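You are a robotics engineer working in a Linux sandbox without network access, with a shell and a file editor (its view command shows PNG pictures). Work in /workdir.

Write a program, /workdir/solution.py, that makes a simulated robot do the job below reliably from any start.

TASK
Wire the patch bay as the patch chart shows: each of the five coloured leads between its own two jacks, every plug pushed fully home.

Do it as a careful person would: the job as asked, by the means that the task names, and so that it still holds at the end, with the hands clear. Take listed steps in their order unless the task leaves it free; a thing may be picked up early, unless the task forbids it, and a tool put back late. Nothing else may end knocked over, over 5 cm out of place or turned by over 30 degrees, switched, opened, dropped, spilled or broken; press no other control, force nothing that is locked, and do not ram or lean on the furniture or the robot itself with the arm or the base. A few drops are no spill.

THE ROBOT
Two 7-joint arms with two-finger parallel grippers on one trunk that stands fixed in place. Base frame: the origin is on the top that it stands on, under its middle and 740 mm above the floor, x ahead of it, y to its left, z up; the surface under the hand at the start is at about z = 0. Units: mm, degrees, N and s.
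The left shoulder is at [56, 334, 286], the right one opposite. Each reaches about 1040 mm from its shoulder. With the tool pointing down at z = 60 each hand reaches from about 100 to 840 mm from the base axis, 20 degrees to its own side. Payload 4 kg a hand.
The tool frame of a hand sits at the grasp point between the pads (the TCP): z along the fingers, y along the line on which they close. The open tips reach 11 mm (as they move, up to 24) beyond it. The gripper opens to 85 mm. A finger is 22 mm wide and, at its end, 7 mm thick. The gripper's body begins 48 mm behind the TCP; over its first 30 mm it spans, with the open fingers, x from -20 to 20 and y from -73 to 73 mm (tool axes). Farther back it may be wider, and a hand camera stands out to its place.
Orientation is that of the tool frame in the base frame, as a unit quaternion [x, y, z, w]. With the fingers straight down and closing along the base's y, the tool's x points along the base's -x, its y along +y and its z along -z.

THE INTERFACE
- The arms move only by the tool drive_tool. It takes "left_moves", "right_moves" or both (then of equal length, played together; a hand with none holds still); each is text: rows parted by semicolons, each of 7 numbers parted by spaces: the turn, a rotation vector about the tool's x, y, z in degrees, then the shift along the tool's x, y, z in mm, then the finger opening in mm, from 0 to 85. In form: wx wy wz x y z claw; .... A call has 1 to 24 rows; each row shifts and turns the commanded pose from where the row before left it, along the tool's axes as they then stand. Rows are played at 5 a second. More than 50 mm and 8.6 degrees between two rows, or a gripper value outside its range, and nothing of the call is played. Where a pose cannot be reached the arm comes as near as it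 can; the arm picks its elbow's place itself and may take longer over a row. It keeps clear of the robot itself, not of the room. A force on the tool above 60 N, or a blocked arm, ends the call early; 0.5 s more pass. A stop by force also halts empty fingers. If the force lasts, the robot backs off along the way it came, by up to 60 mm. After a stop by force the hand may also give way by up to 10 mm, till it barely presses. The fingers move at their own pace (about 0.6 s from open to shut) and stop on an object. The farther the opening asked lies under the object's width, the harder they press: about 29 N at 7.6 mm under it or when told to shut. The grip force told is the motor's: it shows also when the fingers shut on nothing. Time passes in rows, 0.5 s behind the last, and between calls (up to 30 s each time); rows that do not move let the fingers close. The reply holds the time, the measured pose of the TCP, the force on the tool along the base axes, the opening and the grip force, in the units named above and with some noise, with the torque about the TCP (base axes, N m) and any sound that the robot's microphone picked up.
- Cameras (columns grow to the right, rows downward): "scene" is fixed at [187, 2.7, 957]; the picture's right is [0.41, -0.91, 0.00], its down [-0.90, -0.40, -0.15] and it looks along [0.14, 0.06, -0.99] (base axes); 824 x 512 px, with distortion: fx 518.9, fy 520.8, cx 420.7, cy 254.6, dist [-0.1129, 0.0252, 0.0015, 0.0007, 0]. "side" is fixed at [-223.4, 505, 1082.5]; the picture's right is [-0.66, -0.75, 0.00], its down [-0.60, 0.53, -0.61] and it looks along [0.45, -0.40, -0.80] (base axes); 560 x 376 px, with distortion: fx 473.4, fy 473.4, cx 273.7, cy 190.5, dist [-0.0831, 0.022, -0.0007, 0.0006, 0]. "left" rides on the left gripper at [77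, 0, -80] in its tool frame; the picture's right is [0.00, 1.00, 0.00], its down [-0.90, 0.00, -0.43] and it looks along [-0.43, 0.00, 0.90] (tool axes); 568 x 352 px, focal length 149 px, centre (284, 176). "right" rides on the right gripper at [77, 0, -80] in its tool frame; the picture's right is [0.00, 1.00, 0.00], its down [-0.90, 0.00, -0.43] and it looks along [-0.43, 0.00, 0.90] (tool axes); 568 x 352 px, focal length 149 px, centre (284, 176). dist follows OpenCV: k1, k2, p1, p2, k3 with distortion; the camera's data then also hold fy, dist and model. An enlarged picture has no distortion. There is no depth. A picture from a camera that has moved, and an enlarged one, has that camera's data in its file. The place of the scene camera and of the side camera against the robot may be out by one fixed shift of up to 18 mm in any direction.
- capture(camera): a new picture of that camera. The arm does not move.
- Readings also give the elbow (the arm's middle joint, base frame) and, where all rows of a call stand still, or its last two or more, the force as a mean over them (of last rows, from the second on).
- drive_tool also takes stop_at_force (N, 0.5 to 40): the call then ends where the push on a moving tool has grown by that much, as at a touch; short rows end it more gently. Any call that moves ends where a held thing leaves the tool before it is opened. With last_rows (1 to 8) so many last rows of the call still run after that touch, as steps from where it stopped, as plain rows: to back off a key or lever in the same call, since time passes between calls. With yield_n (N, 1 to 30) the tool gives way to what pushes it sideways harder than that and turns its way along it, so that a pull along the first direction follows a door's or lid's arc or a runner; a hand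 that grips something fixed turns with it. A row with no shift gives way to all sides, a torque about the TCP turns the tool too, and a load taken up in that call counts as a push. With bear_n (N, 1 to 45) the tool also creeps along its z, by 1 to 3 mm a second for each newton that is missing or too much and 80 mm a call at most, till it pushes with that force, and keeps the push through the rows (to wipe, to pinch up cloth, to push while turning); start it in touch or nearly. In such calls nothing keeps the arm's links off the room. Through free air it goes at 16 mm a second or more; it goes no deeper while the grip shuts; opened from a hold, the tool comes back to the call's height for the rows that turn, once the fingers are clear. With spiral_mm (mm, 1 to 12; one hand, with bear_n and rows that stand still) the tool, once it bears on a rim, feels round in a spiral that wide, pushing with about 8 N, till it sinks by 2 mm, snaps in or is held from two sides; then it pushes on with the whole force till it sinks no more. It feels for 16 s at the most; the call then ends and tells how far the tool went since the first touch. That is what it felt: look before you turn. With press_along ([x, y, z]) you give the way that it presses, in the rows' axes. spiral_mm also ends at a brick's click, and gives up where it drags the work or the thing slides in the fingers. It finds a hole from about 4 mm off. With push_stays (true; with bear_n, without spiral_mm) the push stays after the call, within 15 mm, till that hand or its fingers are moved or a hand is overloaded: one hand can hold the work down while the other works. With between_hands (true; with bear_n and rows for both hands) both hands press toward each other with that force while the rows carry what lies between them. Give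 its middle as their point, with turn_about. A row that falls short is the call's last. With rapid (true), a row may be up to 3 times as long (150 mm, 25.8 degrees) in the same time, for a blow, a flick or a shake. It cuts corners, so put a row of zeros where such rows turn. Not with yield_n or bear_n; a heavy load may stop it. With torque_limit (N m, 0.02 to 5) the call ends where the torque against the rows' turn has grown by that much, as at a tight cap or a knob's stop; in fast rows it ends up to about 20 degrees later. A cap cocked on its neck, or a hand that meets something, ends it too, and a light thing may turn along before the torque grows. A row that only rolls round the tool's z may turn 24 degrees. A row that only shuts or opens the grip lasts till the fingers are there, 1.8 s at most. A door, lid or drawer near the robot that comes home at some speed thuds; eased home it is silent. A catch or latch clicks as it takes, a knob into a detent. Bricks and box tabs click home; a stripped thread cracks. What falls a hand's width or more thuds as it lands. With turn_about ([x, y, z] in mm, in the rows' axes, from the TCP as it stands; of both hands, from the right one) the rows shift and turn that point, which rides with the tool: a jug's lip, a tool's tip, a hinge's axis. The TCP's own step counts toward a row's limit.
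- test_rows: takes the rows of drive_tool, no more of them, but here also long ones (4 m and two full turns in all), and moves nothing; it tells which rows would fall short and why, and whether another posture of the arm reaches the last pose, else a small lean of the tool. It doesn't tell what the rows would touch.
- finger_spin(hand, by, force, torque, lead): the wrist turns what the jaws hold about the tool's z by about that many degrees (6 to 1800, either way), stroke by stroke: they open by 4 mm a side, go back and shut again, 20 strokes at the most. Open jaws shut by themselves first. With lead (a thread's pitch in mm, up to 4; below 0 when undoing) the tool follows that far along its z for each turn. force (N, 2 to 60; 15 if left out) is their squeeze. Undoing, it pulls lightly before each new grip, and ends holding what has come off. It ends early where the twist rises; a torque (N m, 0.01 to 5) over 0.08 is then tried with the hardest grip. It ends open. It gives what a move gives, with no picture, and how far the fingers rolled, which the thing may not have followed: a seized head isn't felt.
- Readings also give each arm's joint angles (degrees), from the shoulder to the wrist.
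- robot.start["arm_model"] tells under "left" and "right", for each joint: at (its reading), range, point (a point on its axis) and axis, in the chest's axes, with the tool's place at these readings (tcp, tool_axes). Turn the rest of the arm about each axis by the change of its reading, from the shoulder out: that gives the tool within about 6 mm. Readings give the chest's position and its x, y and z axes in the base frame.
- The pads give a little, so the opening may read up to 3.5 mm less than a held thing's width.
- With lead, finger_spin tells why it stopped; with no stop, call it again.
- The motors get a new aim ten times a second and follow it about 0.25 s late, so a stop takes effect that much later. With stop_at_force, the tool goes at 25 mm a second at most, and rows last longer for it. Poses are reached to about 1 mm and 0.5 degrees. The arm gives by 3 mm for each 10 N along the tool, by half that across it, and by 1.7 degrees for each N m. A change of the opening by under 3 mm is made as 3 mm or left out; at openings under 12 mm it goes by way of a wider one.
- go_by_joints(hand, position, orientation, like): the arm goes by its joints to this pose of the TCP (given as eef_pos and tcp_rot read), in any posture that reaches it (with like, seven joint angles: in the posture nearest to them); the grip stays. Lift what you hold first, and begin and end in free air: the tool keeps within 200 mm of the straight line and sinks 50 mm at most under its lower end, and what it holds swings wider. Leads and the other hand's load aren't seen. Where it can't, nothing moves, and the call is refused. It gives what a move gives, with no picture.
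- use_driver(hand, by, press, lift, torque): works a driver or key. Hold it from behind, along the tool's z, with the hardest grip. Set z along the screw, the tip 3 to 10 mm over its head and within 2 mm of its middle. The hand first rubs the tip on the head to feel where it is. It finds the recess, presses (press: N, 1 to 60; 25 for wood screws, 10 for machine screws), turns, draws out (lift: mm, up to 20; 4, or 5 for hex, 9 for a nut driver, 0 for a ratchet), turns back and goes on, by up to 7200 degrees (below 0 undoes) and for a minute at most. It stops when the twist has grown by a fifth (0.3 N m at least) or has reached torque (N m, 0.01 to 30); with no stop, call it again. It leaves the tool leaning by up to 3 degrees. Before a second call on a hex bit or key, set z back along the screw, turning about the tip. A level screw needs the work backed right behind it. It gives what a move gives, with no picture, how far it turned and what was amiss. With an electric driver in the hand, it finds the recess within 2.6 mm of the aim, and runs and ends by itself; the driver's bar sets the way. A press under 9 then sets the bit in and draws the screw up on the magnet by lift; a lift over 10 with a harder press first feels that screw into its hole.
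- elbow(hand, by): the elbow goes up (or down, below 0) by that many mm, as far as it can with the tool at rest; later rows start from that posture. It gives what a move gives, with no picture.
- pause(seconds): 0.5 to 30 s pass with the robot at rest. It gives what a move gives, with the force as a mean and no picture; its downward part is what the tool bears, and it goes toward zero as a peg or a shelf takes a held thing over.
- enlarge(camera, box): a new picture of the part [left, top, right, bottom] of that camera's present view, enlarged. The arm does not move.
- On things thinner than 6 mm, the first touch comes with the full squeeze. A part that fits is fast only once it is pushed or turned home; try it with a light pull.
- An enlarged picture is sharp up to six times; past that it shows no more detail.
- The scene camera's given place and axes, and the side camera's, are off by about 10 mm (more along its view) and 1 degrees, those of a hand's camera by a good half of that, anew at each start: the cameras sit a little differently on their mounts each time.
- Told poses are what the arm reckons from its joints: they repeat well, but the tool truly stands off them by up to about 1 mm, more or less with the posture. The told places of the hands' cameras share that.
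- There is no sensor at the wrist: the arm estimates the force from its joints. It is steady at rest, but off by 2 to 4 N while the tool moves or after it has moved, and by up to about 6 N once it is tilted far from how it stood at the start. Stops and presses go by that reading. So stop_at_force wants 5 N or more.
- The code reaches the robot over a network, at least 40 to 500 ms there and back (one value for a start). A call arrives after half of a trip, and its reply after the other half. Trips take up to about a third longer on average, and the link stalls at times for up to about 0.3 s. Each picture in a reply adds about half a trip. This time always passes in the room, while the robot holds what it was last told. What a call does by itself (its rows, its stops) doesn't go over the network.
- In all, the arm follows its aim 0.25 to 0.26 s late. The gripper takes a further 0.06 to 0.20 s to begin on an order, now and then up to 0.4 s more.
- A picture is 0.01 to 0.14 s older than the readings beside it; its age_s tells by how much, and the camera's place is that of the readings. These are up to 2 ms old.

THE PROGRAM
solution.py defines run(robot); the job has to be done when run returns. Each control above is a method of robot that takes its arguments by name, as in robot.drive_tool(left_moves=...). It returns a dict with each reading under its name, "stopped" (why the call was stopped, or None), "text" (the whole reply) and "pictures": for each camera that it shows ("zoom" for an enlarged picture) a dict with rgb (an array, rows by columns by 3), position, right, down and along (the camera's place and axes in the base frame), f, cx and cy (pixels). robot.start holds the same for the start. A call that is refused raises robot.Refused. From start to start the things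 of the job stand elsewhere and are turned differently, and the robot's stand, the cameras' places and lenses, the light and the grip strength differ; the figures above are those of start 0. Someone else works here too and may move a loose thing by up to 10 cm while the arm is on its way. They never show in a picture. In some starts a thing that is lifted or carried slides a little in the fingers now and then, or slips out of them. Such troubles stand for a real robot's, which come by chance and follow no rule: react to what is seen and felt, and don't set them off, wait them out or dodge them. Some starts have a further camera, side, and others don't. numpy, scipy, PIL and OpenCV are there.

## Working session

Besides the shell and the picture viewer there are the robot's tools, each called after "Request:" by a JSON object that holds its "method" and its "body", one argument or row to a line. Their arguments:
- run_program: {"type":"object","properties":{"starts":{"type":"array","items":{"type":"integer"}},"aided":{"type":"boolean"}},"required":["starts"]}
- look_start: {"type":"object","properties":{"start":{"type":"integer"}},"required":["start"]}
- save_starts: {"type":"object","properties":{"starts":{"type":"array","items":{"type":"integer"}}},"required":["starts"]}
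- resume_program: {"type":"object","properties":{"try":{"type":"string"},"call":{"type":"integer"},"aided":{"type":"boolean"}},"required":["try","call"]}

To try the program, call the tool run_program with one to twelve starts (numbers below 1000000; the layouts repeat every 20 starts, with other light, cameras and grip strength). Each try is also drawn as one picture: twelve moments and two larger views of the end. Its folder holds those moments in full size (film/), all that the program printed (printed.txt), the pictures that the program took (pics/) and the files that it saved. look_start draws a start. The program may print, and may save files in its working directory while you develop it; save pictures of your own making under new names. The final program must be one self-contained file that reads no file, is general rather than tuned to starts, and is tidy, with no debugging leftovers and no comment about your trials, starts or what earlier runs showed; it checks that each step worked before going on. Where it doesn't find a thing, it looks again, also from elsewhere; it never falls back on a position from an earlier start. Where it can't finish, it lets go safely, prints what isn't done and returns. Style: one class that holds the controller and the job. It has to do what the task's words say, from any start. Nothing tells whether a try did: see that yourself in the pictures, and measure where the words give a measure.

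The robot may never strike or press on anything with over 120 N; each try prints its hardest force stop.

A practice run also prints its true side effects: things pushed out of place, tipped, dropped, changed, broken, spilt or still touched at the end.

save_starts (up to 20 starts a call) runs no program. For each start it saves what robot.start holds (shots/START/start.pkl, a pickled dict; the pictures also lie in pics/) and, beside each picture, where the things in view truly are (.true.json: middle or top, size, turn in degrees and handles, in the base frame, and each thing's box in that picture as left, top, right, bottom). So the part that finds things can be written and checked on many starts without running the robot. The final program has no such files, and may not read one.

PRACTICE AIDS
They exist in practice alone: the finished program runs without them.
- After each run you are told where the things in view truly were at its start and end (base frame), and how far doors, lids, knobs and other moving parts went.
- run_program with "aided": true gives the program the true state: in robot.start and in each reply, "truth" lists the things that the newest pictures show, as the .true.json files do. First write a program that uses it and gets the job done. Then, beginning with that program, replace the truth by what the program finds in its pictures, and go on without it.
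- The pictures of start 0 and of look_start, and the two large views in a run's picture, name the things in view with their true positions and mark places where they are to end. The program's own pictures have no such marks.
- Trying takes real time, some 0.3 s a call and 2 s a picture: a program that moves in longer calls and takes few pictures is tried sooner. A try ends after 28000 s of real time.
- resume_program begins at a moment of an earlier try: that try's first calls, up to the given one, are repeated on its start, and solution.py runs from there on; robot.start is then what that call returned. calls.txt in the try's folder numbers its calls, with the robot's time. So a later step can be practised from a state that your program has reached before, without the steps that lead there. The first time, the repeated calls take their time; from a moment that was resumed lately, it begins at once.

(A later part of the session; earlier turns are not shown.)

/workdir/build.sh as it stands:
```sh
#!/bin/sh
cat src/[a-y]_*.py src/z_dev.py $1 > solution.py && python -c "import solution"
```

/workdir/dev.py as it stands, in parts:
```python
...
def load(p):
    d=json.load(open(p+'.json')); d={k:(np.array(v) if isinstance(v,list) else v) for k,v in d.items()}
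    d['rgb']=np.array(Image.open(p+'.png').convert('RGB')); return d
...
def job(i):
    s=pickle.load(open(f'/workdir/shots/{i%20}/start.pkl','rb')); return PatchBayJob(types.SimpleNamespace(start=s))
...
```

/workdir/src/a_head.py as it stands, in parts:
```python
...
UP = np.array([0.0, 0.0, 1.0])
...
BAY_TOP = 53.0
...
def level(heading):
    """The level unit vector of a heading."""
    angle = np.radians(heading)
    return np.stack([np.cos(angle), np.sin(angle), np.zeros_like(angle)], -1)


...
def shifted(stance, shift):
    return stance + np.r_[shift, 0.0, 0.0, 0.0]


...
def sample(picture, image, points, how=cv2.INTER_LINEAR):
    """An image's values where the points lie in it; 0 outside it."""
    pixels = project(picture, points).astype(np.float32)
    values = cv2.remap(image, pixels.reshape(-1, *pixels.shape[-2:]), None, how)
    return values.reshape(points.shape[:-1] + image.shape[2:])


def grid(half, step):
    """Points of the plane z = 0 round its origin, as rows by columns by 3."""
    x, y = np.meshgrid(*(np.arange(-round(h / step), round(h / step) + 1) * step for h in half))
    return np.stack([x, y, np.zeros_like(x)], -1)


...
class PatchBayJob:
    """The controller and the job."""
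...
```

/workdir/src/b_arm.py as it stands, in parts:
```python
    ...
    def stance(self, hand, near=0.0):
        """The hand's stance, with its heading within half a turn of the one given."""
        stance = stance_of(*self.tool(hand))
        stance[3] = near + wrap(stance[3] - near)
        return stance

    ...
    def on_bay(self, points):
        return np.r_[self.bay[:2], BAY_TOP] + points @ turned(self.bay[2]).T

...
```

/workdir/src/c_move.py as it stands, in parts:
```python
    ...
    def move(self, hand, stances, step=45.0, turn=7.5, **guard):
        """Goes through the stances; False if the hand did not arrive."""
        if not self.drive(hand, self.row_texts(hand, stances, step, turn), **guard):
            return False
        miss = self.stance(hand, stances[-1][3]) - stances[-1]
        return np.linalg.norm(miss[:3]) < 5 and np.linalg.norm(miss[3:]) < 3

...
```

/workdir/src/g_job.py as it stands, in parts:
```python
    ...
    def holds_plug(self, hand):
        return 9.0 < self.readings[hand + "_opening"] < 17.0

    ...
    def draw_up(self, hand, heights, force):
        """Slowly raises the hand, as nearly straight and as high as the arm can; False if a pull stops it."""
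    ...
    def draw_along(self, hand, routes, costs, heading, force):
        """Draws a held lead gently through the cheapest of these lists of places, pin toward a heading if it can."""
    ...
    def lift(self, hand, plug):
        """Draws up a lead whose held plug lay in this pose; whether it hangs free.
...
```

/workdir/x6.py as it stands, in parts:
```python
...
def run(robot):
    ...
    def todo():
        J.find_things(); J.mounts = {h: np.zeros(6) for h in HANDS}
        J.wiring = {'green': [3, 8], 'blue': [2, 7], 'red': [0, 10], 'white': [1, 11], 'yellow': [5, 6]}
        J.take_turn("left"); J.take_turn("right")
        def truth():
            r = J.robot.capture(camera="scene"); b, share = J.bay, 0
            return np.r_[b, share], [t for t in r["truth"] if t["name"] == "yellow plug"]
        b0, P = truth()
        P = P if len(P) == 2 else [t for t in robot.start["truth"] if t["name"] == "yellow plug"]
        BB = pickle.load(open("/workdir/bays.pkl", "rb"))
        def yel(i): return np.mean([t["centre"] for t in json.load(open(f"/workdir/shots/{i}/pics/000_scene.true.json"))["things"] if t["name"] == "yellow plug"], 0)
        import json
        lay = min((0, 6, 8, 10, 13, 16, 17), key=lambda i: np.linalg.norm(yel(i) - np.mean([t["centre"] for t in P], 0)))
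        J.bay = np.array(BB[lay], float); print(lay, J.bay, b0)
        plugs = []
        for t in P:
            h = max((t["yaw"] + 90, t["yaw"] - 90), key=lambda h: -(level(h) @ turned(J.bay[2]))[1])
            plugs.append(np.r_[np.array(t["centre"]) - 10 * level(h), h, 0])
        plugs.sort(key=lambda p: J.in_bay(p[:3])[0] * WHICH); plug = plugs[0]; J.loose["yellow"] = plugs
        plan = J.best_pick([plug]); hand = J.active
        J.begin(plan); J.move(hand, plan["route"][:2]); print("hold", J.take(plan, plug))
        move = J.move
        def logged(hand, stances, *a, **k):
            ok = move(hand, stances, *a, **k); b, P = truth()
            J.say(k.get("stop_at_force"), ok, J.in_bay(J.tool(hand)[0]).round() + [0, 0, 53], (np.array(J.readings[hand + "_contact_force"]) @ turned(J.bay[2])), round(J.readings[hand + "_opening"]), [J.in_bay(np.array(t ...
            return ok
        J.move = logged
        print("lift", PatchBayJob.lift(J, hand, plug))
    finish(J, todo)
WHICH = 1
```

Request:
{"method": "run_program", "body": {
  "starts": [10,8],
  "aided": true
}}

```text
start 10: the program ran to its end; ended at 228 s after 87 calls; force stops 0; side effects: pb yellow lead a is still touched; picture: runs/031_start10/film.png
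truly, at the start (base frame, mm): red patch lead middle [408.0, 343.0, 3.0]; red plug middle [287.0, 359.0, 7.0], turned -88.0 degrees; red plug middle [288.0, 319.0, 7.0], turned -88.0 degrees; yellow patch lead middle [273.0, -88.0, 3.0]; yellow plug middle [152.0, -74.0, 7.0], turned -87.0 degrees; yellow plug middle [154.0, -114.0, 7.0], turned -87.0 degrees; blue patch lead middle [324.0, -189.0, 3.0]; blue plug middle [203.0, -182.0, 7.0], turned -84.0 degrees; blue plug middle [207.0, -222.0, 7.0], turned -84.0 degrees; green patch lead middle [431.0, 74.0, 3.0]; green plug middle [411.0, -47.0, 7.0], turned 0.0 degrees; green plug middle [451.0, -47.0, 7.0], turned 0.0 degrees; white patch lead middle [427.0, 240.0, 3.0]; white plug middle [324.0, 264.0, 7.0], turned -94.0 degrees; white plug middle [320.0, 224.0, 7.0], turned -94.0 degrees; patch bay middle [312.0, 38.0, 27.0], turned -86.0 degrees
truly, at the end (base frame, mm): red patch lead middle [408.0, 343.0, 3.0]; red plug middle [287.0, 359.0, 7.0], turned -88.0 degrees; red plug middle [288.0, 319.0, 7.0], turned -88.0 degrees; yellow patch lead middle [273.0, -113.0, 16.0]; yellow plug middle [238.0, -129.0, 89.0], turned 10.0 degrees; yellow plug middle [283.0, -242.0, 7.0], turned -23.0 degrees; blue patch lead middle [348.0, -222.0, 3.0]; blue plug middle [263.0, -302.0, 7.0], turned -35.0 degrees; blue plug middle [271.0, -317.0, 7.0], turned -46.0 degrees; green patch lead middle [430.0, 74.0, 3.0]; green plug middle [414.0, -47.0, 7.0], turned 4.0 degrees; green plug middle [451.0, -47.0, 7.0], turned 0.0 degrees; white patch lead middle [427.0, 240.0, 3.0]; white plug middle [324.0, 264.0, 7.0], turned -94.0 degrees; white plug middle [320.0, 224.0, 7.0], turned -94.0 degrees; patch bay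 middle [320.0, 34.0, 27.0], turned -82.0 degrees
09.] [-0.5  1.2  0.2] 14 [[167, -88, 41], [160, -161, -46]]
[39 t90 r156] 6 False [150. -79. 151.] [ 0.4  2.  -2.5] 14 [[168, -87, 84], [159, -160, -46]]
[41 t92 r161] 12 True [150. -80. 175.] [-2.4  2.2 -7.1] 14 [[168, -88, 108], [187, -164, -46]]
[43 t95 r168] None True [150. -80. 131.] [-1.   1.5  1.1] 14 [[168, -88, 64], [186, -164, -46]]
[45 t104 r187] 10 False [269. -75.  55.] [-4.3  1.3  0. ] 14 [[288, -83, -12], [186, -164, -46]]
[47 t110 r201] 6 True [149. -80. 108.] [0.2 0.2 0.5] 14 [[167, -88, 41], [187, -164, -46]]
[49 t115 r215] 6 False [150. -80. 172.] [-0.5  2.5 -3.7] 14 [[168, -88, 105], [186, -164, -46]]
[51 t117 r223] 12 True [149. -79. 198.] [-3.8  4.3 -7.4] 14 [[165, -87, 130], [193, -165, -46]]
[53 t120 r232] None True [149. -80. 152.] [-1.2  0.6  1.6] 14 [[166, -88, 84], [193, -165, -46]]
[55 t130 r259] 10 False [282. -77.  55.] [-4.8  1.8 -0.1] 14 [[298, -84, -12], [247, -143, -46]]
[57 t137 r274] 6 True [149. -80. 108.] [-0.3  1.5 -0.4] 14 [[165, -87, 40], [247, -143, -46]]
[59 t142 r285] 6 False [150. -80. 185.] [-0.9  2.4 -2.3] 14 [[166, -87, 118], [247, -143, -46]]
[61 t144 r293] 12 True [149. -79. 210.] [ -3.    2.2 -11.4] 14 [[162, -86, 145], [247, -132, -46]]
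[63 t148 r299] None True [150. -80. 165.] [-1.1  0.8  0.1] 14 [[163, -87, 99], [246, -132, -46]]
[65 t158 r329] 10 False [293. -79.  54.] [-4.7  2.6 -0.3] 14 [[307, -85, -13], [293, -69, -46]]
[67 t166 r345] 6 True [149. -80. 108.] [-1.3  0.1  0.4] 14 [[163, -86, 41], [293, -69, -46]]
[69 t171 r356] 6 False [150. -79. 198.] [-0.9  1.2 -2.6] 14 [[164, -86, 131], [293, -69, -46]]
[71 t174 r362] 12 True [149. -79. 223.] [ -2.8   2.9 -11.3] 14 [[161, -84, 158], [287, -63, -46]]
[73 t177 r370] None True [149. -79. 179.] [-1.   2.  -0.3] 14 [[161, -84, 112], [285, -63, -46]]
[75 t188 r393] 10 False [299. -81.  55.] [-4.6  2.1  1. ] 14 [[312, -87, -13], [285, -63, -46]]
[77 t196 r410] 6 True [149. -79. 107.] [-1.1  1.2 -0.7] 14 [[162, -86, 39], [286, -63, -46]]
[79 t202 r423] 6 False [149. -79. 206.] [-1.3  1.5 -3.3] 14 [[162, -86, 137], [286, -63, -46]]
[81 t204 r430] 12 True [148. -79. 229.] [ -2.8   3.8 -12.2] 14 [[162, -86, 159], [284, -58, -46]]
[83 t207 r437] None True [150. -80. 187.] [-1.6  1.9  0.7] 14 [[163, -87, 117], [277, -48, -46]]
[85 t219 r463] 10 False [307. -81.  55.] [-5.2  1.   0.1] 14 [[320, -88, -15], [277, -48, -46]]
[87 t227 r482] 6 True [148. -80. 106.] [-1.   1.4  0. ] 14 [[161, -85, 36], [277, -48, -46]]
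lift False
[87 t227 r482] END seated 0 places 0

start 8: the program ran to its end; ended at 237 s after 87 calls; force stops 0; side effects: pb yellow lead a is still touched; picture: runs/031_start8/film.png
truly, at the start (base frame, mm): red patch lead middle [511.0, 418.0, 3.0]; red plug middle [462.0, 529.0, 7.0], turned -146.0 degrees; red plug middle [428.0, 507.0, 7.0], turned -146.0 degrees; yellow patch lead middle [268.0, 207.0, 3.0]; yellow plug middle [163.0, 269.0, 7.0], turned -111.0 degrees; yellow plug middle [148.0, 232.0, 7.0], turned -112.0 degrees; blue patch lead middle [191.0, 16.0, 3.0]; blue plug middle [138.0, 125.0, 7.0], turned -145.0 degrees; blue plug middle [106.0, 102.0, 7.0], turned -145.0 degrees; green patch lead middle [481.0, 166.0, 3.0]; green plug middle [382.0, 95.0, 7.0], turned -45.0 degrees; green plug middle [410.0, 67.0, 7.0], turned -45.0 degrees; white patch lead middle [418.0, 394.0, 4.0]; white plug middle [322.0, 430.0, 7.0], turned -126.0 degrees; white plug middle [299.0, 398.0, 7.0], turned -126.0 degrees; patch chart middle [527.0, -20.0, 133.0], turned -131.0 degrees
truly, at the end (base frame, mm): red patch lead middle [511.0, 418.0, 3.0]; red plug middle [462.0, 529.0, 7.0], turned -146.0 degrees; red plug middle [428.0, 507.0, 7.0], turned -146.0 degrees; yellow patch lead middle [251.0, 201.0, 25.0]; yellow plug middle [199.0, 206.0, 88.0], turned -78.0 degrees; yellow plug middle [170.0, 133.0, 7.0], turned -101.0 degrees; blue patch lead middle [191.0, 16.0, 3.0]; blue plug middle [139.0, 125.0, 7.0], turned -145.0 degrees; blue plug middle [106.0, 102.0, 7.0], turned -145.0 degrees; green patch lead middle [481.0, 166.0, 3.0]; green plug middle [382.0, 95.0, 7.0], turned -45.0 degrees; green plug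 middle [410.0, 67.0, 7.0], turned -45.0 degrees; white patch lead middle [418.0, 394.0, 4.0]; white plug middle [322.0, 430.0, 7.0], turned -126.0 degrees; white plug middle [299.0, 398.0, 7.0], turned -126.0 degrees; patch bay middle [383.0, 239.0, 27.0], turned -136.0 degrees
.7 -1.6] 14 [[163, -89, 37], [232, -56, -46]]
[39 t87 r161] 6 False [150. -80. 199.] [-1.2  1.2 -3.4] 14 [[161, -86, 124], [233, -55, -46]]
[41 t89 r166] 12 True [149. -79. 221.] [ -1.5   3.3 -11.1] 14 [[161, -85, 146], [232, -45, -46]]
[43 t92 r172] None True [150. -80. 179.] [-1.3  0.   1.1] 14 [[161, -87, 104], [232, -45, -46]]
[45 t103 r196] 10 False [ 264. -155.   55.] [-2.6  2.9 -1.9] 14 [[274, -160, -19], [232, -45, -46]]
[47 t110 r216] 6 True [150. -81. 109.] [ 0.6 -0.9 -2.3] 14 [[161, -87, 35], [232, -45, -46]]
[49 t115 r233] 6 False [149. -80. 217.] [-0.5  2.4 -6.4] 14 [[161, -87, 143], [232, -45, -46]]
[51 t117 r242] 12 True [150. -80. 239.] [ -2.5   1.6 -12.4] 14 [[161, -86, 164], [231, -47, -46]]
[53 t120 r251] None True [150. -81. 198.] [ 0.1 -0.8  1.2] 14 [[162, -88, 123], [230, -47, -46]]
[55 t132 r281] 10 False [ 280. -163.   55.] [-2.   1.8 -1.7] 14 [[289, -169, -19], [230, -49, -46]]
[57 t140 r297] 6 True [149. -80. 109.] [ 0.4 -1.4 -1.2] 14 [[160, -86, 34], [230, -49, -46]]
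[59 t146 r311] 6 False [149. -80. 235.] [-0.8  2.1 -5.9] 14 [[161, -87, 160], [230, -49, -46]]
[61 t148 r316] 12 True [149. -78. 259.] [ -2.2   2.2 -12.5] 14 [[161, -85, 184], [230, -49, -46]]
[63 t151 r324] None True [149. -80. 216.] [0.1 0.7 0.4] 14 [[161, -87, 141], [230, -50, -46]]
[65 t165 r356] 10 False [ 282. -165.   54.] [-2.9  2.8 -1.7] 14 [[292, -170, -20], [229, -50, -46]]
[67 t172 r372] 6 True [150. -81. 109.] [ 1.  -0.1 -0.2] 14 [[160, -86, 36], [230, -50, -46]]
[69 t179 r385] 6 False [149. -81. 235.] [-0.4  1.2 -4.3] 14 [[161, -87, 160], [230, -50, -46]]
[71 t181 r391] 12 True [148. -80. 258.] [ -2.6   2.  -12.2] 14 [[160, -86, 183], [229, -50, -46]]
[73 t184 r398] None True [149. -83. 215.] [ 0.4 -0.6  0.4] 14 [[160, -89, 140], [229, -50, -46]]
[75 t197 r428] 10 False [ 282. -166.   55.] [-2.4  1.2 -1.2] 14 [[292, -171, -19], [229, -50, -46]]
[77 t205 r445] 6 True [149. -81. 109.] [ 1. -1.  0.] 14 [[159, -87, 35], [229, -50, -46]]
[79 t211 r460] 6 False [150. -80. 234.] [-0.1 -0.4 -3.7] 14 [[161, -87, 159], [229, -50, -46]]
[81 t213 r466] 12 True [149. -80. 259.] [ -2.6   1.3 -11.7] 14 [[161, -87, 183], [229, -50, -46]]
[83 t216 r476] None True [150. -81. 214.] [-0.7 -0.3  0.5] 14 [[161, -87, 138], [228, -51, -46]]
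[85 t229 r508] 10 False [ 286. -167.   54.] [-2.9  1.1 -0.9] 14 [[295, -172, -20], [228, -51, -46]]
[87 t237 r527] 6 True [149. -82. 109.] [ 0.9 -0.8 -1.3] 14 [[159, -87, 35], [229, -50, -46]]
lift False
[87 t237 r527] END seated 0 places 0
```

```bash
cd /workdir; cat > t_v2.py <<'E'
from dev import *
BB=pickle.load(open('bays.pkl','rb'))
T=[]
for name,lay in (('031_start10',10),('031_start8',8)):
    J=job(lay); J.bay=np.array(BB[lay],float)
    fs=sorted(glob.glob(f'runs/{name}/pics/*_scene.png'))
    print(len(fs))
    W=J.on_bay(grid((130,110),0.55)[::-1]+[170,-70,-BAY_TOP])
    for f in [fs[k] for k in (4,8,14,19,24,29,34,39) if k<len(fs)]:
        p=load(f[:-4]); c=np.ascontiguousarray(sample(p,p['rgb'],W)[...,::-1]); cv2.putText(c,f[-13:-10],(4,18),0,0.7,(0,255,255),2); T.append(c)
while len(T)%4: T.append(T[0]*0)
cv2.imwrite('v/a.png',np.vstack([np.hstack(T[i:i+4]) for i in range(0,len(T),4)]))
E
python t_v2.py; head -20 runs/031_start10/printed.txt;  head -18 runs/031_start8/printed.txt
```

```text
41
41
10 [312.  38. -86.] [298.2  43.5 -86.    0. ]
[4 t20 r23]  pick right cost 1.5 angle 55.0 roll 0.0 head -91 
hold [-1.7  0.  22.7 55.   0. ]
[11 t34 r38] 6 False [ 101. -143.   46.] [-0.6  4.5 -2.1] 14 [[101, -164, -25], [141, -168, -46]]
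[13 t36 r42] None True [ 100. -145.   34.] [-0.1  2.6 -1.2] 14 [[101, -166, -37], [141, -168, -46]]
[15 t43 r59] 10 False [203. -65.  54.] [-2.   1.3 -1. ] 14 [[222, -74, -17], [141, -168, -46]]
[17 t47 r69] 6 False [159. -76. 101.] [-1.7  2.2 -2.9] 14 [[177, -85, 33], [141, -168, -46]]
[19 t49 r73] 6 False [158. -76. 106.] [-2.3  1.2 -5.5] 14 [[177, -85, 38], [141, -168, -46]]
[21 t51 r79] 12 True [159. -76. 129.] [-3.4  3.1 -8.2] 14 [[177, -84, 63], [142, -161, -46]]
[23 t54 r86] None True [159. -76.  86.] [0.2 1.  1.9] 14 [[177, -85, 18], [142, -161, -46]]
[25 t60 r96] 10 False [228. -68.  55.] [-5.1  1.9  0.1] 14 [[245, -76, -13], [142, -160, -46]]
[27 t65 r107] 6 True [150. -80. 109.] [-0.8  1.1 -0.4] 14 [[167, -89, 42], [142, -160, -46]]
[29 t68 r112] 6 False [150. -79. 129.] [-2.   2.9 -4.5] 14 [[168, -88, 62], [142, -160, -46]]
[31 t70 r118] 12 True [150. -79. 156.] [-2.3  1.9 -7.5] 14 [[167, -88, 88], [159, -160, -46]]
[33 t73 r123] None True [150. -79. 110.] [-0.8  1.7  1.5] 14 [[167, -88, 43], [160, -161, -46]]
[35 t80 r137] 10 False [249. -72.  55.] [-4.3  0.9 -1.2] 14 [[267, -81, -12], [159, -160, -46]]
[37 t86 r148] 6 True [149. -80. 109.] [-0.5  1.2  0.2] 14 [[167, -88, 41], [160, -161, -46]]
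[39 t90 r156] 6 False [150. -79. 151.] [ 0.4  2.  -2.5] 14 [[168, -87, 84], [159, -160, -46]]
[41 t92 r161] 12 True [150. -80. 175.] [-2.4  2.2 -7.1] 14 [[168, -88, 108], [187, -164, -46]]
[43 t95 r168] None True [150. -80. 131.] [-1.   1.5  1.1] 14 [[168, -88, 64], [186, -164, -46]]
8 [ 376.2  244.2 -139.2] [ 376.2  245.2 -140.     0. ]
[4 t16 r20]  pick right cost 1.4 angle 55.0 roll 0.0 head -62 
hold [-1.7  0.  22.7 55.   0. ]
[11 t28 r34] 6 False [ 134. -136.   47.] [-2.   2.  -2.2] 14 [[145, -156, -25], [181, -140, -46]]
[13 t30 r38] None True [ 135. -138.   35.] [-1.4  0.3 -0.9] 14 [[145, -158, -37], [181, -140, -46]]
[15 t34 r48] 10 False [ 171. -100.   54.] [-1.7  1.6 -1.7] 14 [[190, -111, -17], [180, -139, -46]]
[17 t37 r55] 6 False [157. -87.  86.] [-3.   1.8 -3.9] 14 [[176, -97, 19], [180, -139, -46]]
[19 t40 r63] 6 False [158. -88. 147.] [-2.   0.3 -3.9] 14 [[174, -97, 78], [223, -83, -46]]
[21 t42 r68] 12 True [159. -87. 171.] [-3.4  2.7 -8.1] 14 [[175, -96, 102], [230, -71, -46]]
[23 t45 r74] None True [159. -88. 127.] [-0.5 -0.4  1.4] 14 [[175, -98, 57], [230, -69, -46]]
[25 t52 r88] 10 False [ 229. -134.   54.] [-4.   2.9 -1.3] 14 [[244, -143, -15], [229, -70, -46]]
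[27 t58 r101] 6 True [150. -80. 110.] [ 0.1 -0.2 -1. ] 14 [[165, -89, 41], [230, -69, -46]]
[29 t62 r110] 6 False [149. -81. 176.] [-1.6  0.2 -3.5] 14 [[163, -89, 104], [230, -69, -46]]
[31 t63 r114] 12 True [148. -80. 199.] [-2.5  3.6 -8.4] 14 [[162, -89, 128], [232, -57, -46]]
[33 t66 r120] None True [150. -82. 155.] [-0.5  1.3 -0.1] 13 [[164, -90, 83], [232, -56, -46]]
[35 t76 r137] 10 False [ 249. -146.   55.] [-3.3  2.6 -1.3] 14 [[261, -154, -18], [232, -56, -46]]
[37 t82 r150] 6 True [150. -81. 109.] [ 1.6 -1.7 -1.6] 14 [[163, -89, 37], [232, -56, -46]]
[39 t87 r161] 6 False [150. -80. 199.] [-1.2  1.2 -3.4] 14 [[161, -86, 124], [233, -55, -46]]
```

View /workdir/v/a.png

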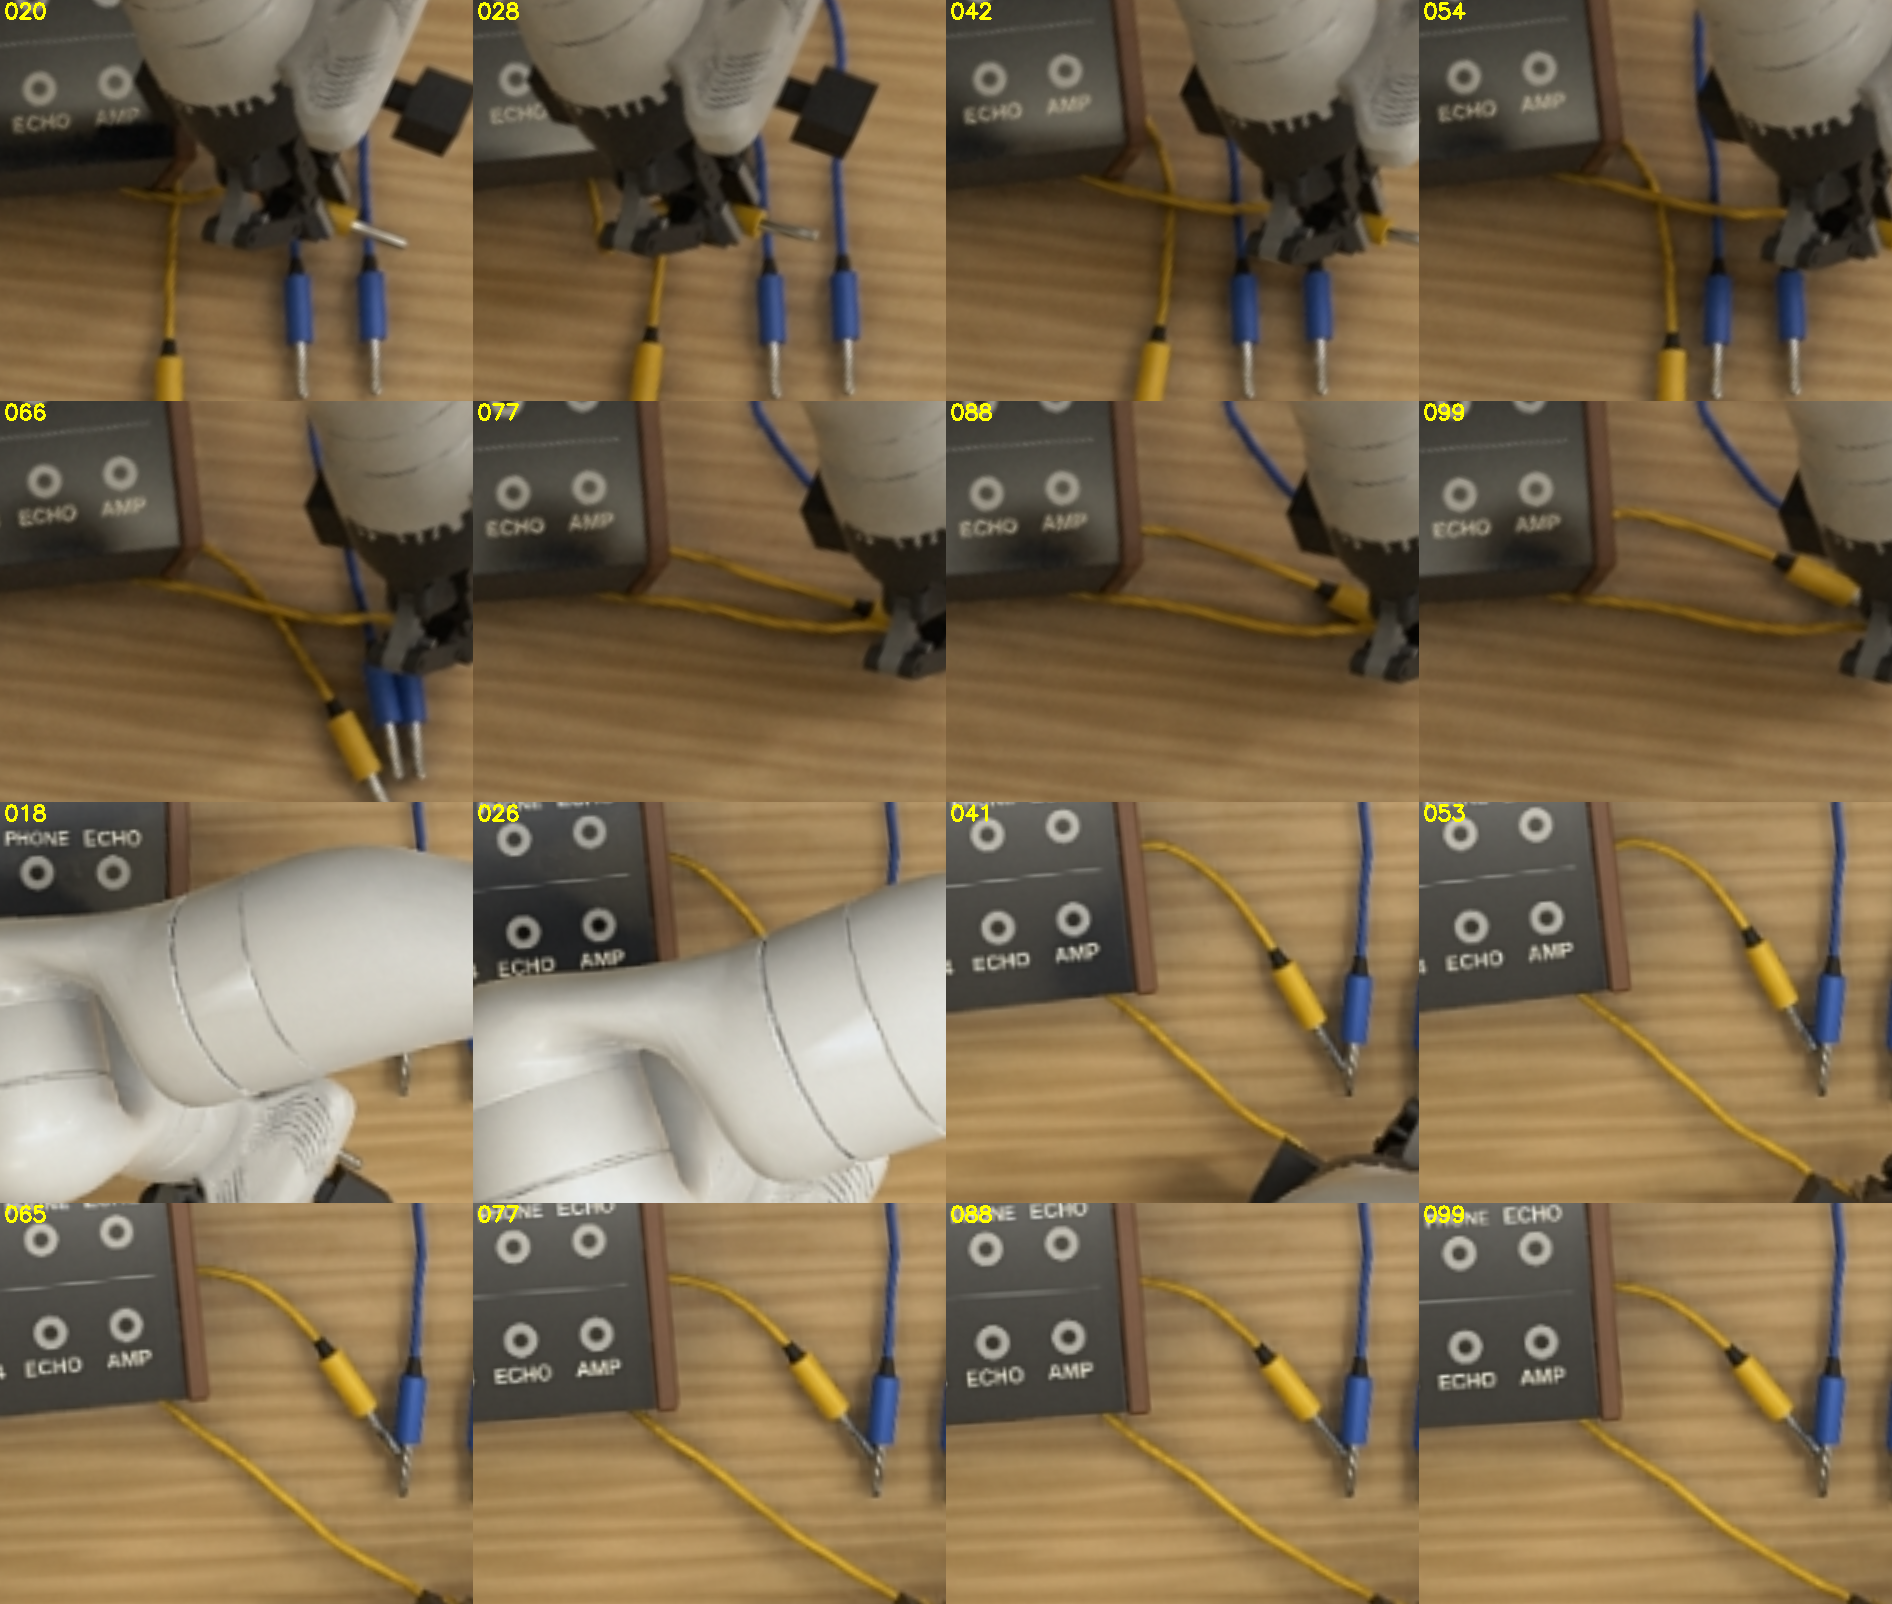

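```bash
cd /workdir; ls runs/028_start10/film runs/028_start10/pics | tr '\n' ' '; cat > t_v3.py <<'E'
from dev import *
BB=pickle.load(open('bays.pkl','rb'))
T=[]
for name,lay in (('028_start10',10),('028_start16',16)):
    J=job(lay); J.bay=np.array(BB[lay],float)
    fs=sorted(glob.glob(f'runs/{name}/pics/*_scene.png'))
    W=J.on_bay(grid((190,150),0.8)[::-1]+[80,-60,-BAY_TOP])
    for f in fs[2:10]:
        p=load(f[:-4]); c=np.ascontiguousarray(sample(p,p['rgb'],W,cv2.INTER_CUBIC)[...,::-1]); cv2.putText(c,f[-13:-10],(4,18),0,0.7,(0,255,255),2); T.append(c)
while len(T)%4: T.append(T[0]*0)
cv2.imwrite('v/a.png',np.vstack([np.hstack(T[i:i+4]) for i in range(0,len(T),4)]))
E
python t_v3.py
```

```text
runs/028_start10/film: 00_0s.png 01_13s.png 02_27s.png 03_33s.png 04_38s.png 05_44s.png 06_47s.png 07_53s.png 08_56s.png 09_59s.png 10_65s.png 11_65s.png  runs/028_start10/pics: 000_left.json 000_left.png 000_right.json 000_right.png 000_scene.json 000_scene.png 000_side.json 000_side.png 004_scene.json 004_scene.png 016_scene.json 016_scene.png 018_scene.json 018_scene.png 020_scene.json 020_scene.png 022_scene.json 022_scene.png 024_scene.json 024_scene.png 026_scene.json 026_scene.png 028_scene.json 028_scene.png 030_scene.json 030_scene.png 032_scene.json 032_scene.png 
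```

View /workdir/v/a.png

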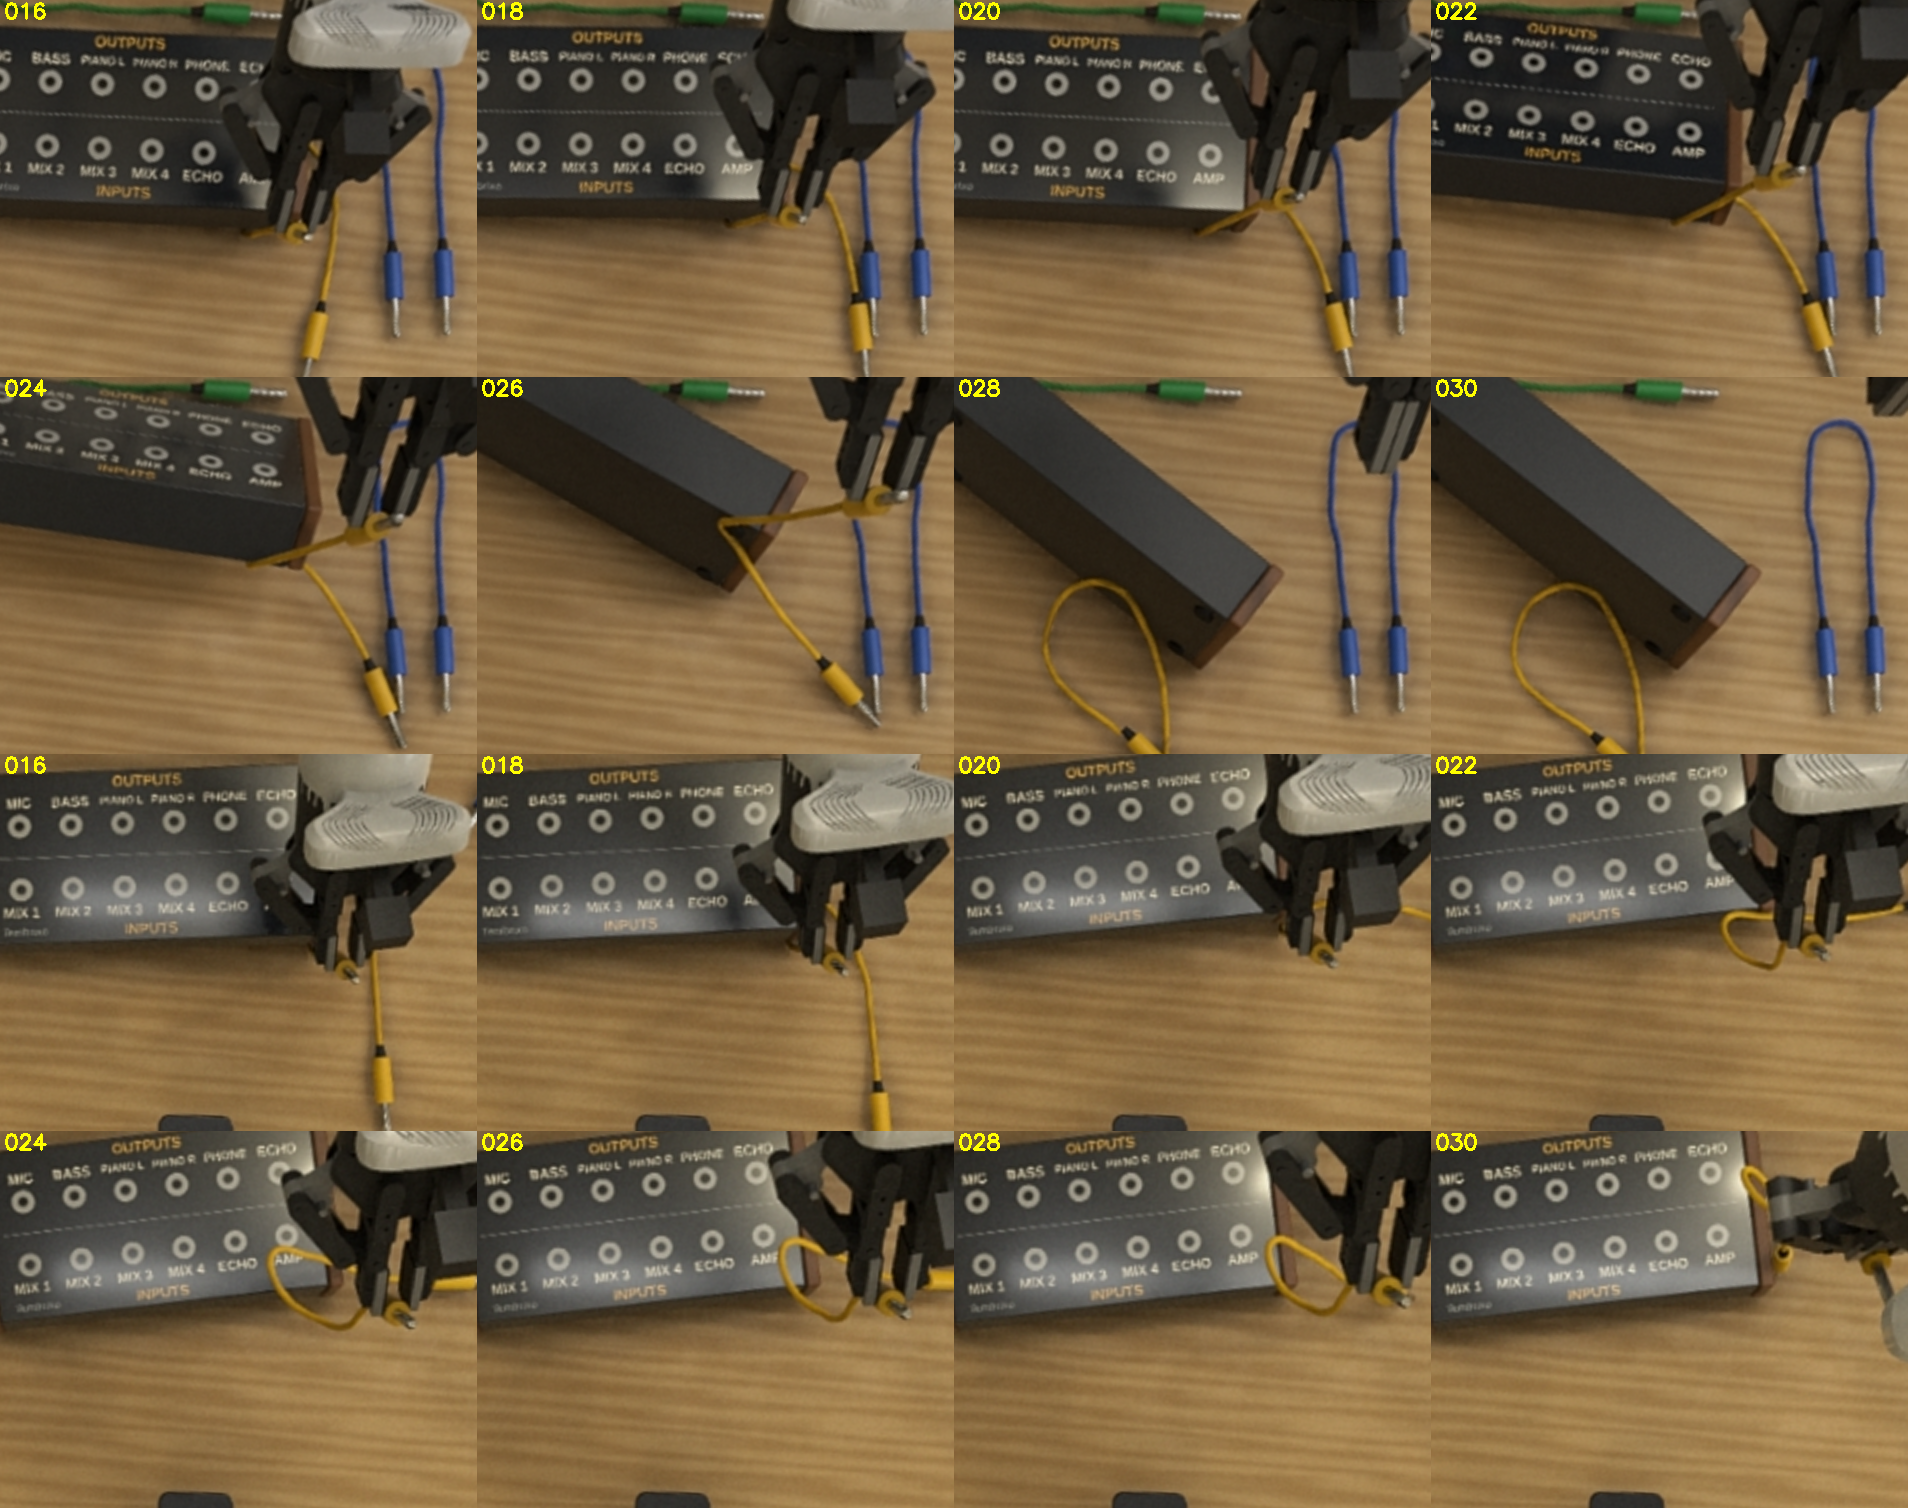

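```bash
cd /workdir; python - <<'E'
s=open('/workdir/x6.py').read()
s=s.replace('''        print("lift", PatchBayJob.lift(J, hand, plug))
''','''        edge = J.on_bay(np.array([137.0, -40.0, -BAY_TOP])); out = J.bay[2] + HEAD
        ray = level(out) * np.cos(np.radians(ELEV)) + UP * np.sin(np.radians(ELEV))
        here = J.stance(hand)
        J.draw_along(hand, [[np.r_[here[:2], 40], edge + far * ray + 15 * level(out)] for far in (100, 120, 140)], range(3), out, 8)
        for count in range(9):
            J.draw_along(hand, [[edge + far * ray + 15 * level(out)] for far in (380, 340, 300)], range(3), J.stance(hand)[3], 6)
            if not J.readings["stopped"] or not J.holds_plug(hand): break
            J.move(hand, [shifted(J.stance(hand), 30 * ray)], step=5.0, stop_at_force=16)
            J.move(hand, [shifted(J.stance(hand), -45 * ray)], step=10.0)
        J.draw_up(hand, (480.0, 420.0, 360.0), 6)
''').replace("WHICH = 1","WHICH = -1; HEAD = 10; ELEV = 52")
open('/workdir/x7.py','w').write(s)
E
./build.sh x7.py
```

```text
(no output)
```

Request:
{"method": "run_program", "body": {
  "starts": [10,8],
  "aided": true
}}

```text
start 10: the program ran to its end; ended at 49 s after 13 calls; force stops 0; side effects: pb yellow lead b is still touched; picture: runs/032_start10/film.png
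truly, at the start (base frame, mm): red patch lead middle [408.0, 343.0, 3.0]; red plug middle [287.0, 359.0, 7.0], turned -88.0 degrees; red plug middle [288.0, 319.0, 7.0], turned -88.0 degrees; yellow patch lead middle [273.0, -88.0, 3.0]; yellow plug middle [152.0, -74.0, 7.0], turned -87.0 degrees; yellow plug middle [154.0, -114.0, 7.0], turned -87.0 degrees; blue patch lead middle [324.0, -189.0, 3.0]; blue plug middle [203.0, -182.0, 7.0], turned -84.0 degrees; blue plug middle [207.0, -222.0, 7.0], turned -84.0 degrees; green patch lead middle [431.0, 74.0, 3.0]; green plug middle [411.0, -47.0, 7.0], turned 0.0 degrees; green plug middle [451.0, -47.0, 7.0], turned 0.0 degrees; white patch lead middle [427.0, 240.0, 3.0]; white plug middle [324.0, 264.0, 7.0], turned -94.0 degrees; white plug middle [320.0, 224.0, 7.0], turned -94.0 degrees; patch bay middle [312.0, 38.0, 27.0], turned -86.0 degrees
truly, at the end (base frame, mm): red patch lead middle [408.0, 343.0, 3.0]; red plug middle [287.0, 359.0, 7.0], turned -88.0 degrees; red plug middle [288.0, 319.0, 7.0], turned -88.0 degrees; yellow patch lead middle [286.0, -94.0, 27.0]; yellow plug middle [153.0, -74.0, 7.0], turned -87.0 degrees; yellow plug middle [305.0, -190.0, 131.0], turned 15.0 degrees; blue patch lead middle [324.0, -189.0, 3.0]; blue plug middle [203.0, -182.0, 7.0], turned -84.0 degrees; blue plug middle [207.0, -222.0, 7.0], turned -84.0 degrees; green patch lead middle [432.0, 74.0, 3.0]; green plug middle [430.0, -44.0, 7.0], turned 12.0 degrees; green plug middle [451.0, -47.0, 7.0], turned 0.0 degrees; white patch lead middle [427.0, 240.0, 3.0]; white plug middle [324.0, 264.0, 7.0], turned -94.0 degrees; white plug middle [320.0, 224.0, 7.0], turned -94.0 degrees; patch bay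 middle [336.0, 31.0, 27.0], turned -75.0 degrees
10 [312.  38. -86.] [298.2  43.5 -86.    0. ]
[4 t23 r26]  pick right cost 1.7 angle 66.0 roll 0.0 head -91 
hold [ 0.9  0.  22.2 66.   0. ]
[11 t44 r59] 8 True [211. -26.  76.] [-3.7 -2.7 -1.6] 14 [[101, -166, -46], [230, -23, 2]]
[13 t49 r69] 6 False [211. -26. 150.] [-1.5  0.4 -1.9] 14 [[101, -166, -46], [227, -23, 78]]
[13 t49 r69] END seated 0 places 0

start 8: the program ran to its end; ended at 99 s after 67 calls; force stops 0; side effects: pb yellow lead b is still touched; picture: runs/032_start8/film.png
truly, at the start (base frame, mm): red patch lead middle [511.0, 418.0, 3.0]; red plug middle [462.0, 529.0, 7.0], turned -146.0 degrees; red plug middle [428.0, 507.0, 7.0], turned -146.0 degrees; yellow patch lead middle [268.0, 207.0, 3.0]; yellow plug middle [163.0, 269.0, 7.0], turned -111.0 degrees; yellow plug middle [148.0, 232.0, 7.0], turned -112.0 degrees; blue patch lead middle [191.0, 16.0, 3.0]; blue plug middle [138.0, 125.0, 7.0], turned -145.0 degrees; blue plug middle [106.0, 102.0, 7.0], turned -145.0 degrees; green patch lead middle [481.0, 166.0, 3.0]; green plug middle [382.0, 95.0, 7.0], turned -45.0 degrees; green plug middle [410.0, 67.0, 7.0], turned -45.0 degrees; white patch lead middle [418.0, 394.0, 4.0]; white plug middle [322.0, 430.0, 7.0], turned -126.0 degrees; white plug middle [299.0, 398.0, 7.0], turned -126.0 degrees; patch chart middle [527.0, -20.0, 133.0], turned -131.0 degrees
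truly, at the end (base frame, mm): red patch lead middle [511.0, 418.0, 3.0]; red plug middle [462.0, 529.0, 7.0], turned -146.0 degrees; red plug middle [428.0, 507.0, 7.0], turned -146.0 degrees; yellow patch lead middle [219.0, 109.0, 91.0]; yellow plug middle [273.0, 237.0, 12.0], turned -152.0 degrees; yellow plug middle [119.0, 28.0, 251.0], turned -36.0 degrees; blue patch lead middle [191.0, 16.0, 3.0]; blue plug middle [138.0, 125.0, 7.0], turned -145.0 degrees; blue plug middle [106.0, 102.0, 7.0], turned -145.0 degrees; green patch lead middle [481.0, 166.0, 3.0]; green plug middle [382.0, 95.0, 7.0], turned -45.0 degrees; green plug middle [410.0, 67.0, 7.0], turned -45.0 degrees; white patch lead middle [418.0, 394.0, 4.0]; white plug middle [322.0, 430.0, 7.0], turned -126.0 degrees; white plug middle [299.0, 398.0, 7.0], turned -126.0 degrees; patch bay middle [389.0, 225.0, 27.0], turned -129.0 degrees
45, -157, -46], [259, -17, 55]]
[17 t42 r69] None True [225. -25.  97.] [ 1.5 -0.4  1.6] 14 [[145, -158, -46], [234, -23, 22]]
[19 t45 r76] 6 False [249. -20. 126.] [-1.7  1.3 -2.7] 14 [[145, -157, -46], [258, -18, 51]]
[21 t47 r81] 16 True [265. -17. 149.] [-6.1  0.8 -6.5] 14 [[142, -158, -46], [274, -15, 74]]
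[23 t49 r86] None True [240. -22. 115.] [0.4 0.6 0. ] 14 [[142, -157, -46], [249, -20, 40]]
[25 t52 r92] 6 False [264. -18. 147.] [-1.8 -0.3 -3.8] 14 [[142, -158, -46], [272, -15, 71]]
[27 t54 r98] 16 True [280. -14. 168.] [-8.4  0.4 -9.1] 14 [[27, -161, -46], [288, -13, 92]]
[29 t56 r104] None True [256. -20. 135.] [0.6 1.3 0.8] 14 [[28, -161, -46], [263, -18, 60]]
[31 t58 r110] 6 False [276. -15. 164.] [-1.6  1.4 -2.9] 14 [[27, -161, -46], [285, -13, 88]]
[33 t60 r115] 16 True [292. -11. 184.] [ -9.3   0.8 -11.4] 14 [[13, -137, -46], [301, -10, 109]]
[35 t62 r120] None True [268. -17. 152.] [ 1.2 -0.5  1. ] 14 [[13, -138, -46], [277, -15, 76]]
[37 t65 r126] 6 False [289. -13. 179.] [-1.9  1.5 -2.9] 14 [[13, -137, -46], [297, -11, 103]]
[39 t67 r133] 16 True [304.  -9. 200.] [ -9.5   0.6 -10.4] 14 [[14, -114, -46], [312, -8, 124]]
[41 t69 r139] None True [280. -15. 167.] [ 1.6 -0.2  0.1] 14 [[17, -116, -46], [289, -13, 92]]
[43 t71 r145] 6 False [300. -12. 194.] [-0.3 -0.2 -3.1] 14 [[15, -114, -46], [308, -10, 118]]
[45 t74 r150] 16 True [316.  -8. 215.] [-8.9  0.1 -9.1] 14 [[21, -94, -46], [324, -6, 139]]
[47 t75 r155] None True [291. -13. 183.] [-0.4 -0.  -0.1] 14 [[24, -97, -46], [300, -11, 107]]
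[49 t78 r161] 6 False [313.  -9. 211.] [-3.1  1.  -3.5] 14 [[22, -95, -46], [321, -7, 135]]
[51 t80 r167] 16 True [329.  -5. 232.] [ -7.9   0.8 -10.7] 14 [[37, -79, -43], [337, -4, 156]]
[53 t82 r172] None True [304. -11. 200.] [ 0.7 -0.3  0.3] 14 [[37, -79, -44], [312, -9, 124]]
[55 t85 r177] 6 False [325.  -6. 226.] [-1.6  0.2 -2.9] 14 [[37, -79, -44], [333, -4, 150]]
[57 t87 r182] 16 True [341.  -4. 247.] [ -9.2   0.5 -10.5] 14 [[49, -63, -40], [349, -2, 171]]
[59 t89 r187] None True [316.  -9. 215.] [1.4 0.7 0.7] 14 [[50, -64, -40], [325, -6, 139]]
[61 t92 r192] 6 False [337.  -5. 241.] [-1.6  0.2 -1.6] 14 [[50, -64, -40], [345, -3, 165]]
[63 t94 r197] 16 True [353.  -1. 261.] [ -9.8  -0.4 -12.2] 14 [[82, -63, -41], [361, 1, 186]]
[65 t95 r201] None True [328.  -6. 229.] [ 0.8 -0.8 -0.6] 14 [[83, -62, -40], [336, -4, 153]]
[67 t98 r209] 6 False [328.  -6. 275.] [-2.3  0.5 -3.1] 14 [[83, -62, -41], [336, -4, 199]]
[67 t98 r209] END seated 0 places 0
```

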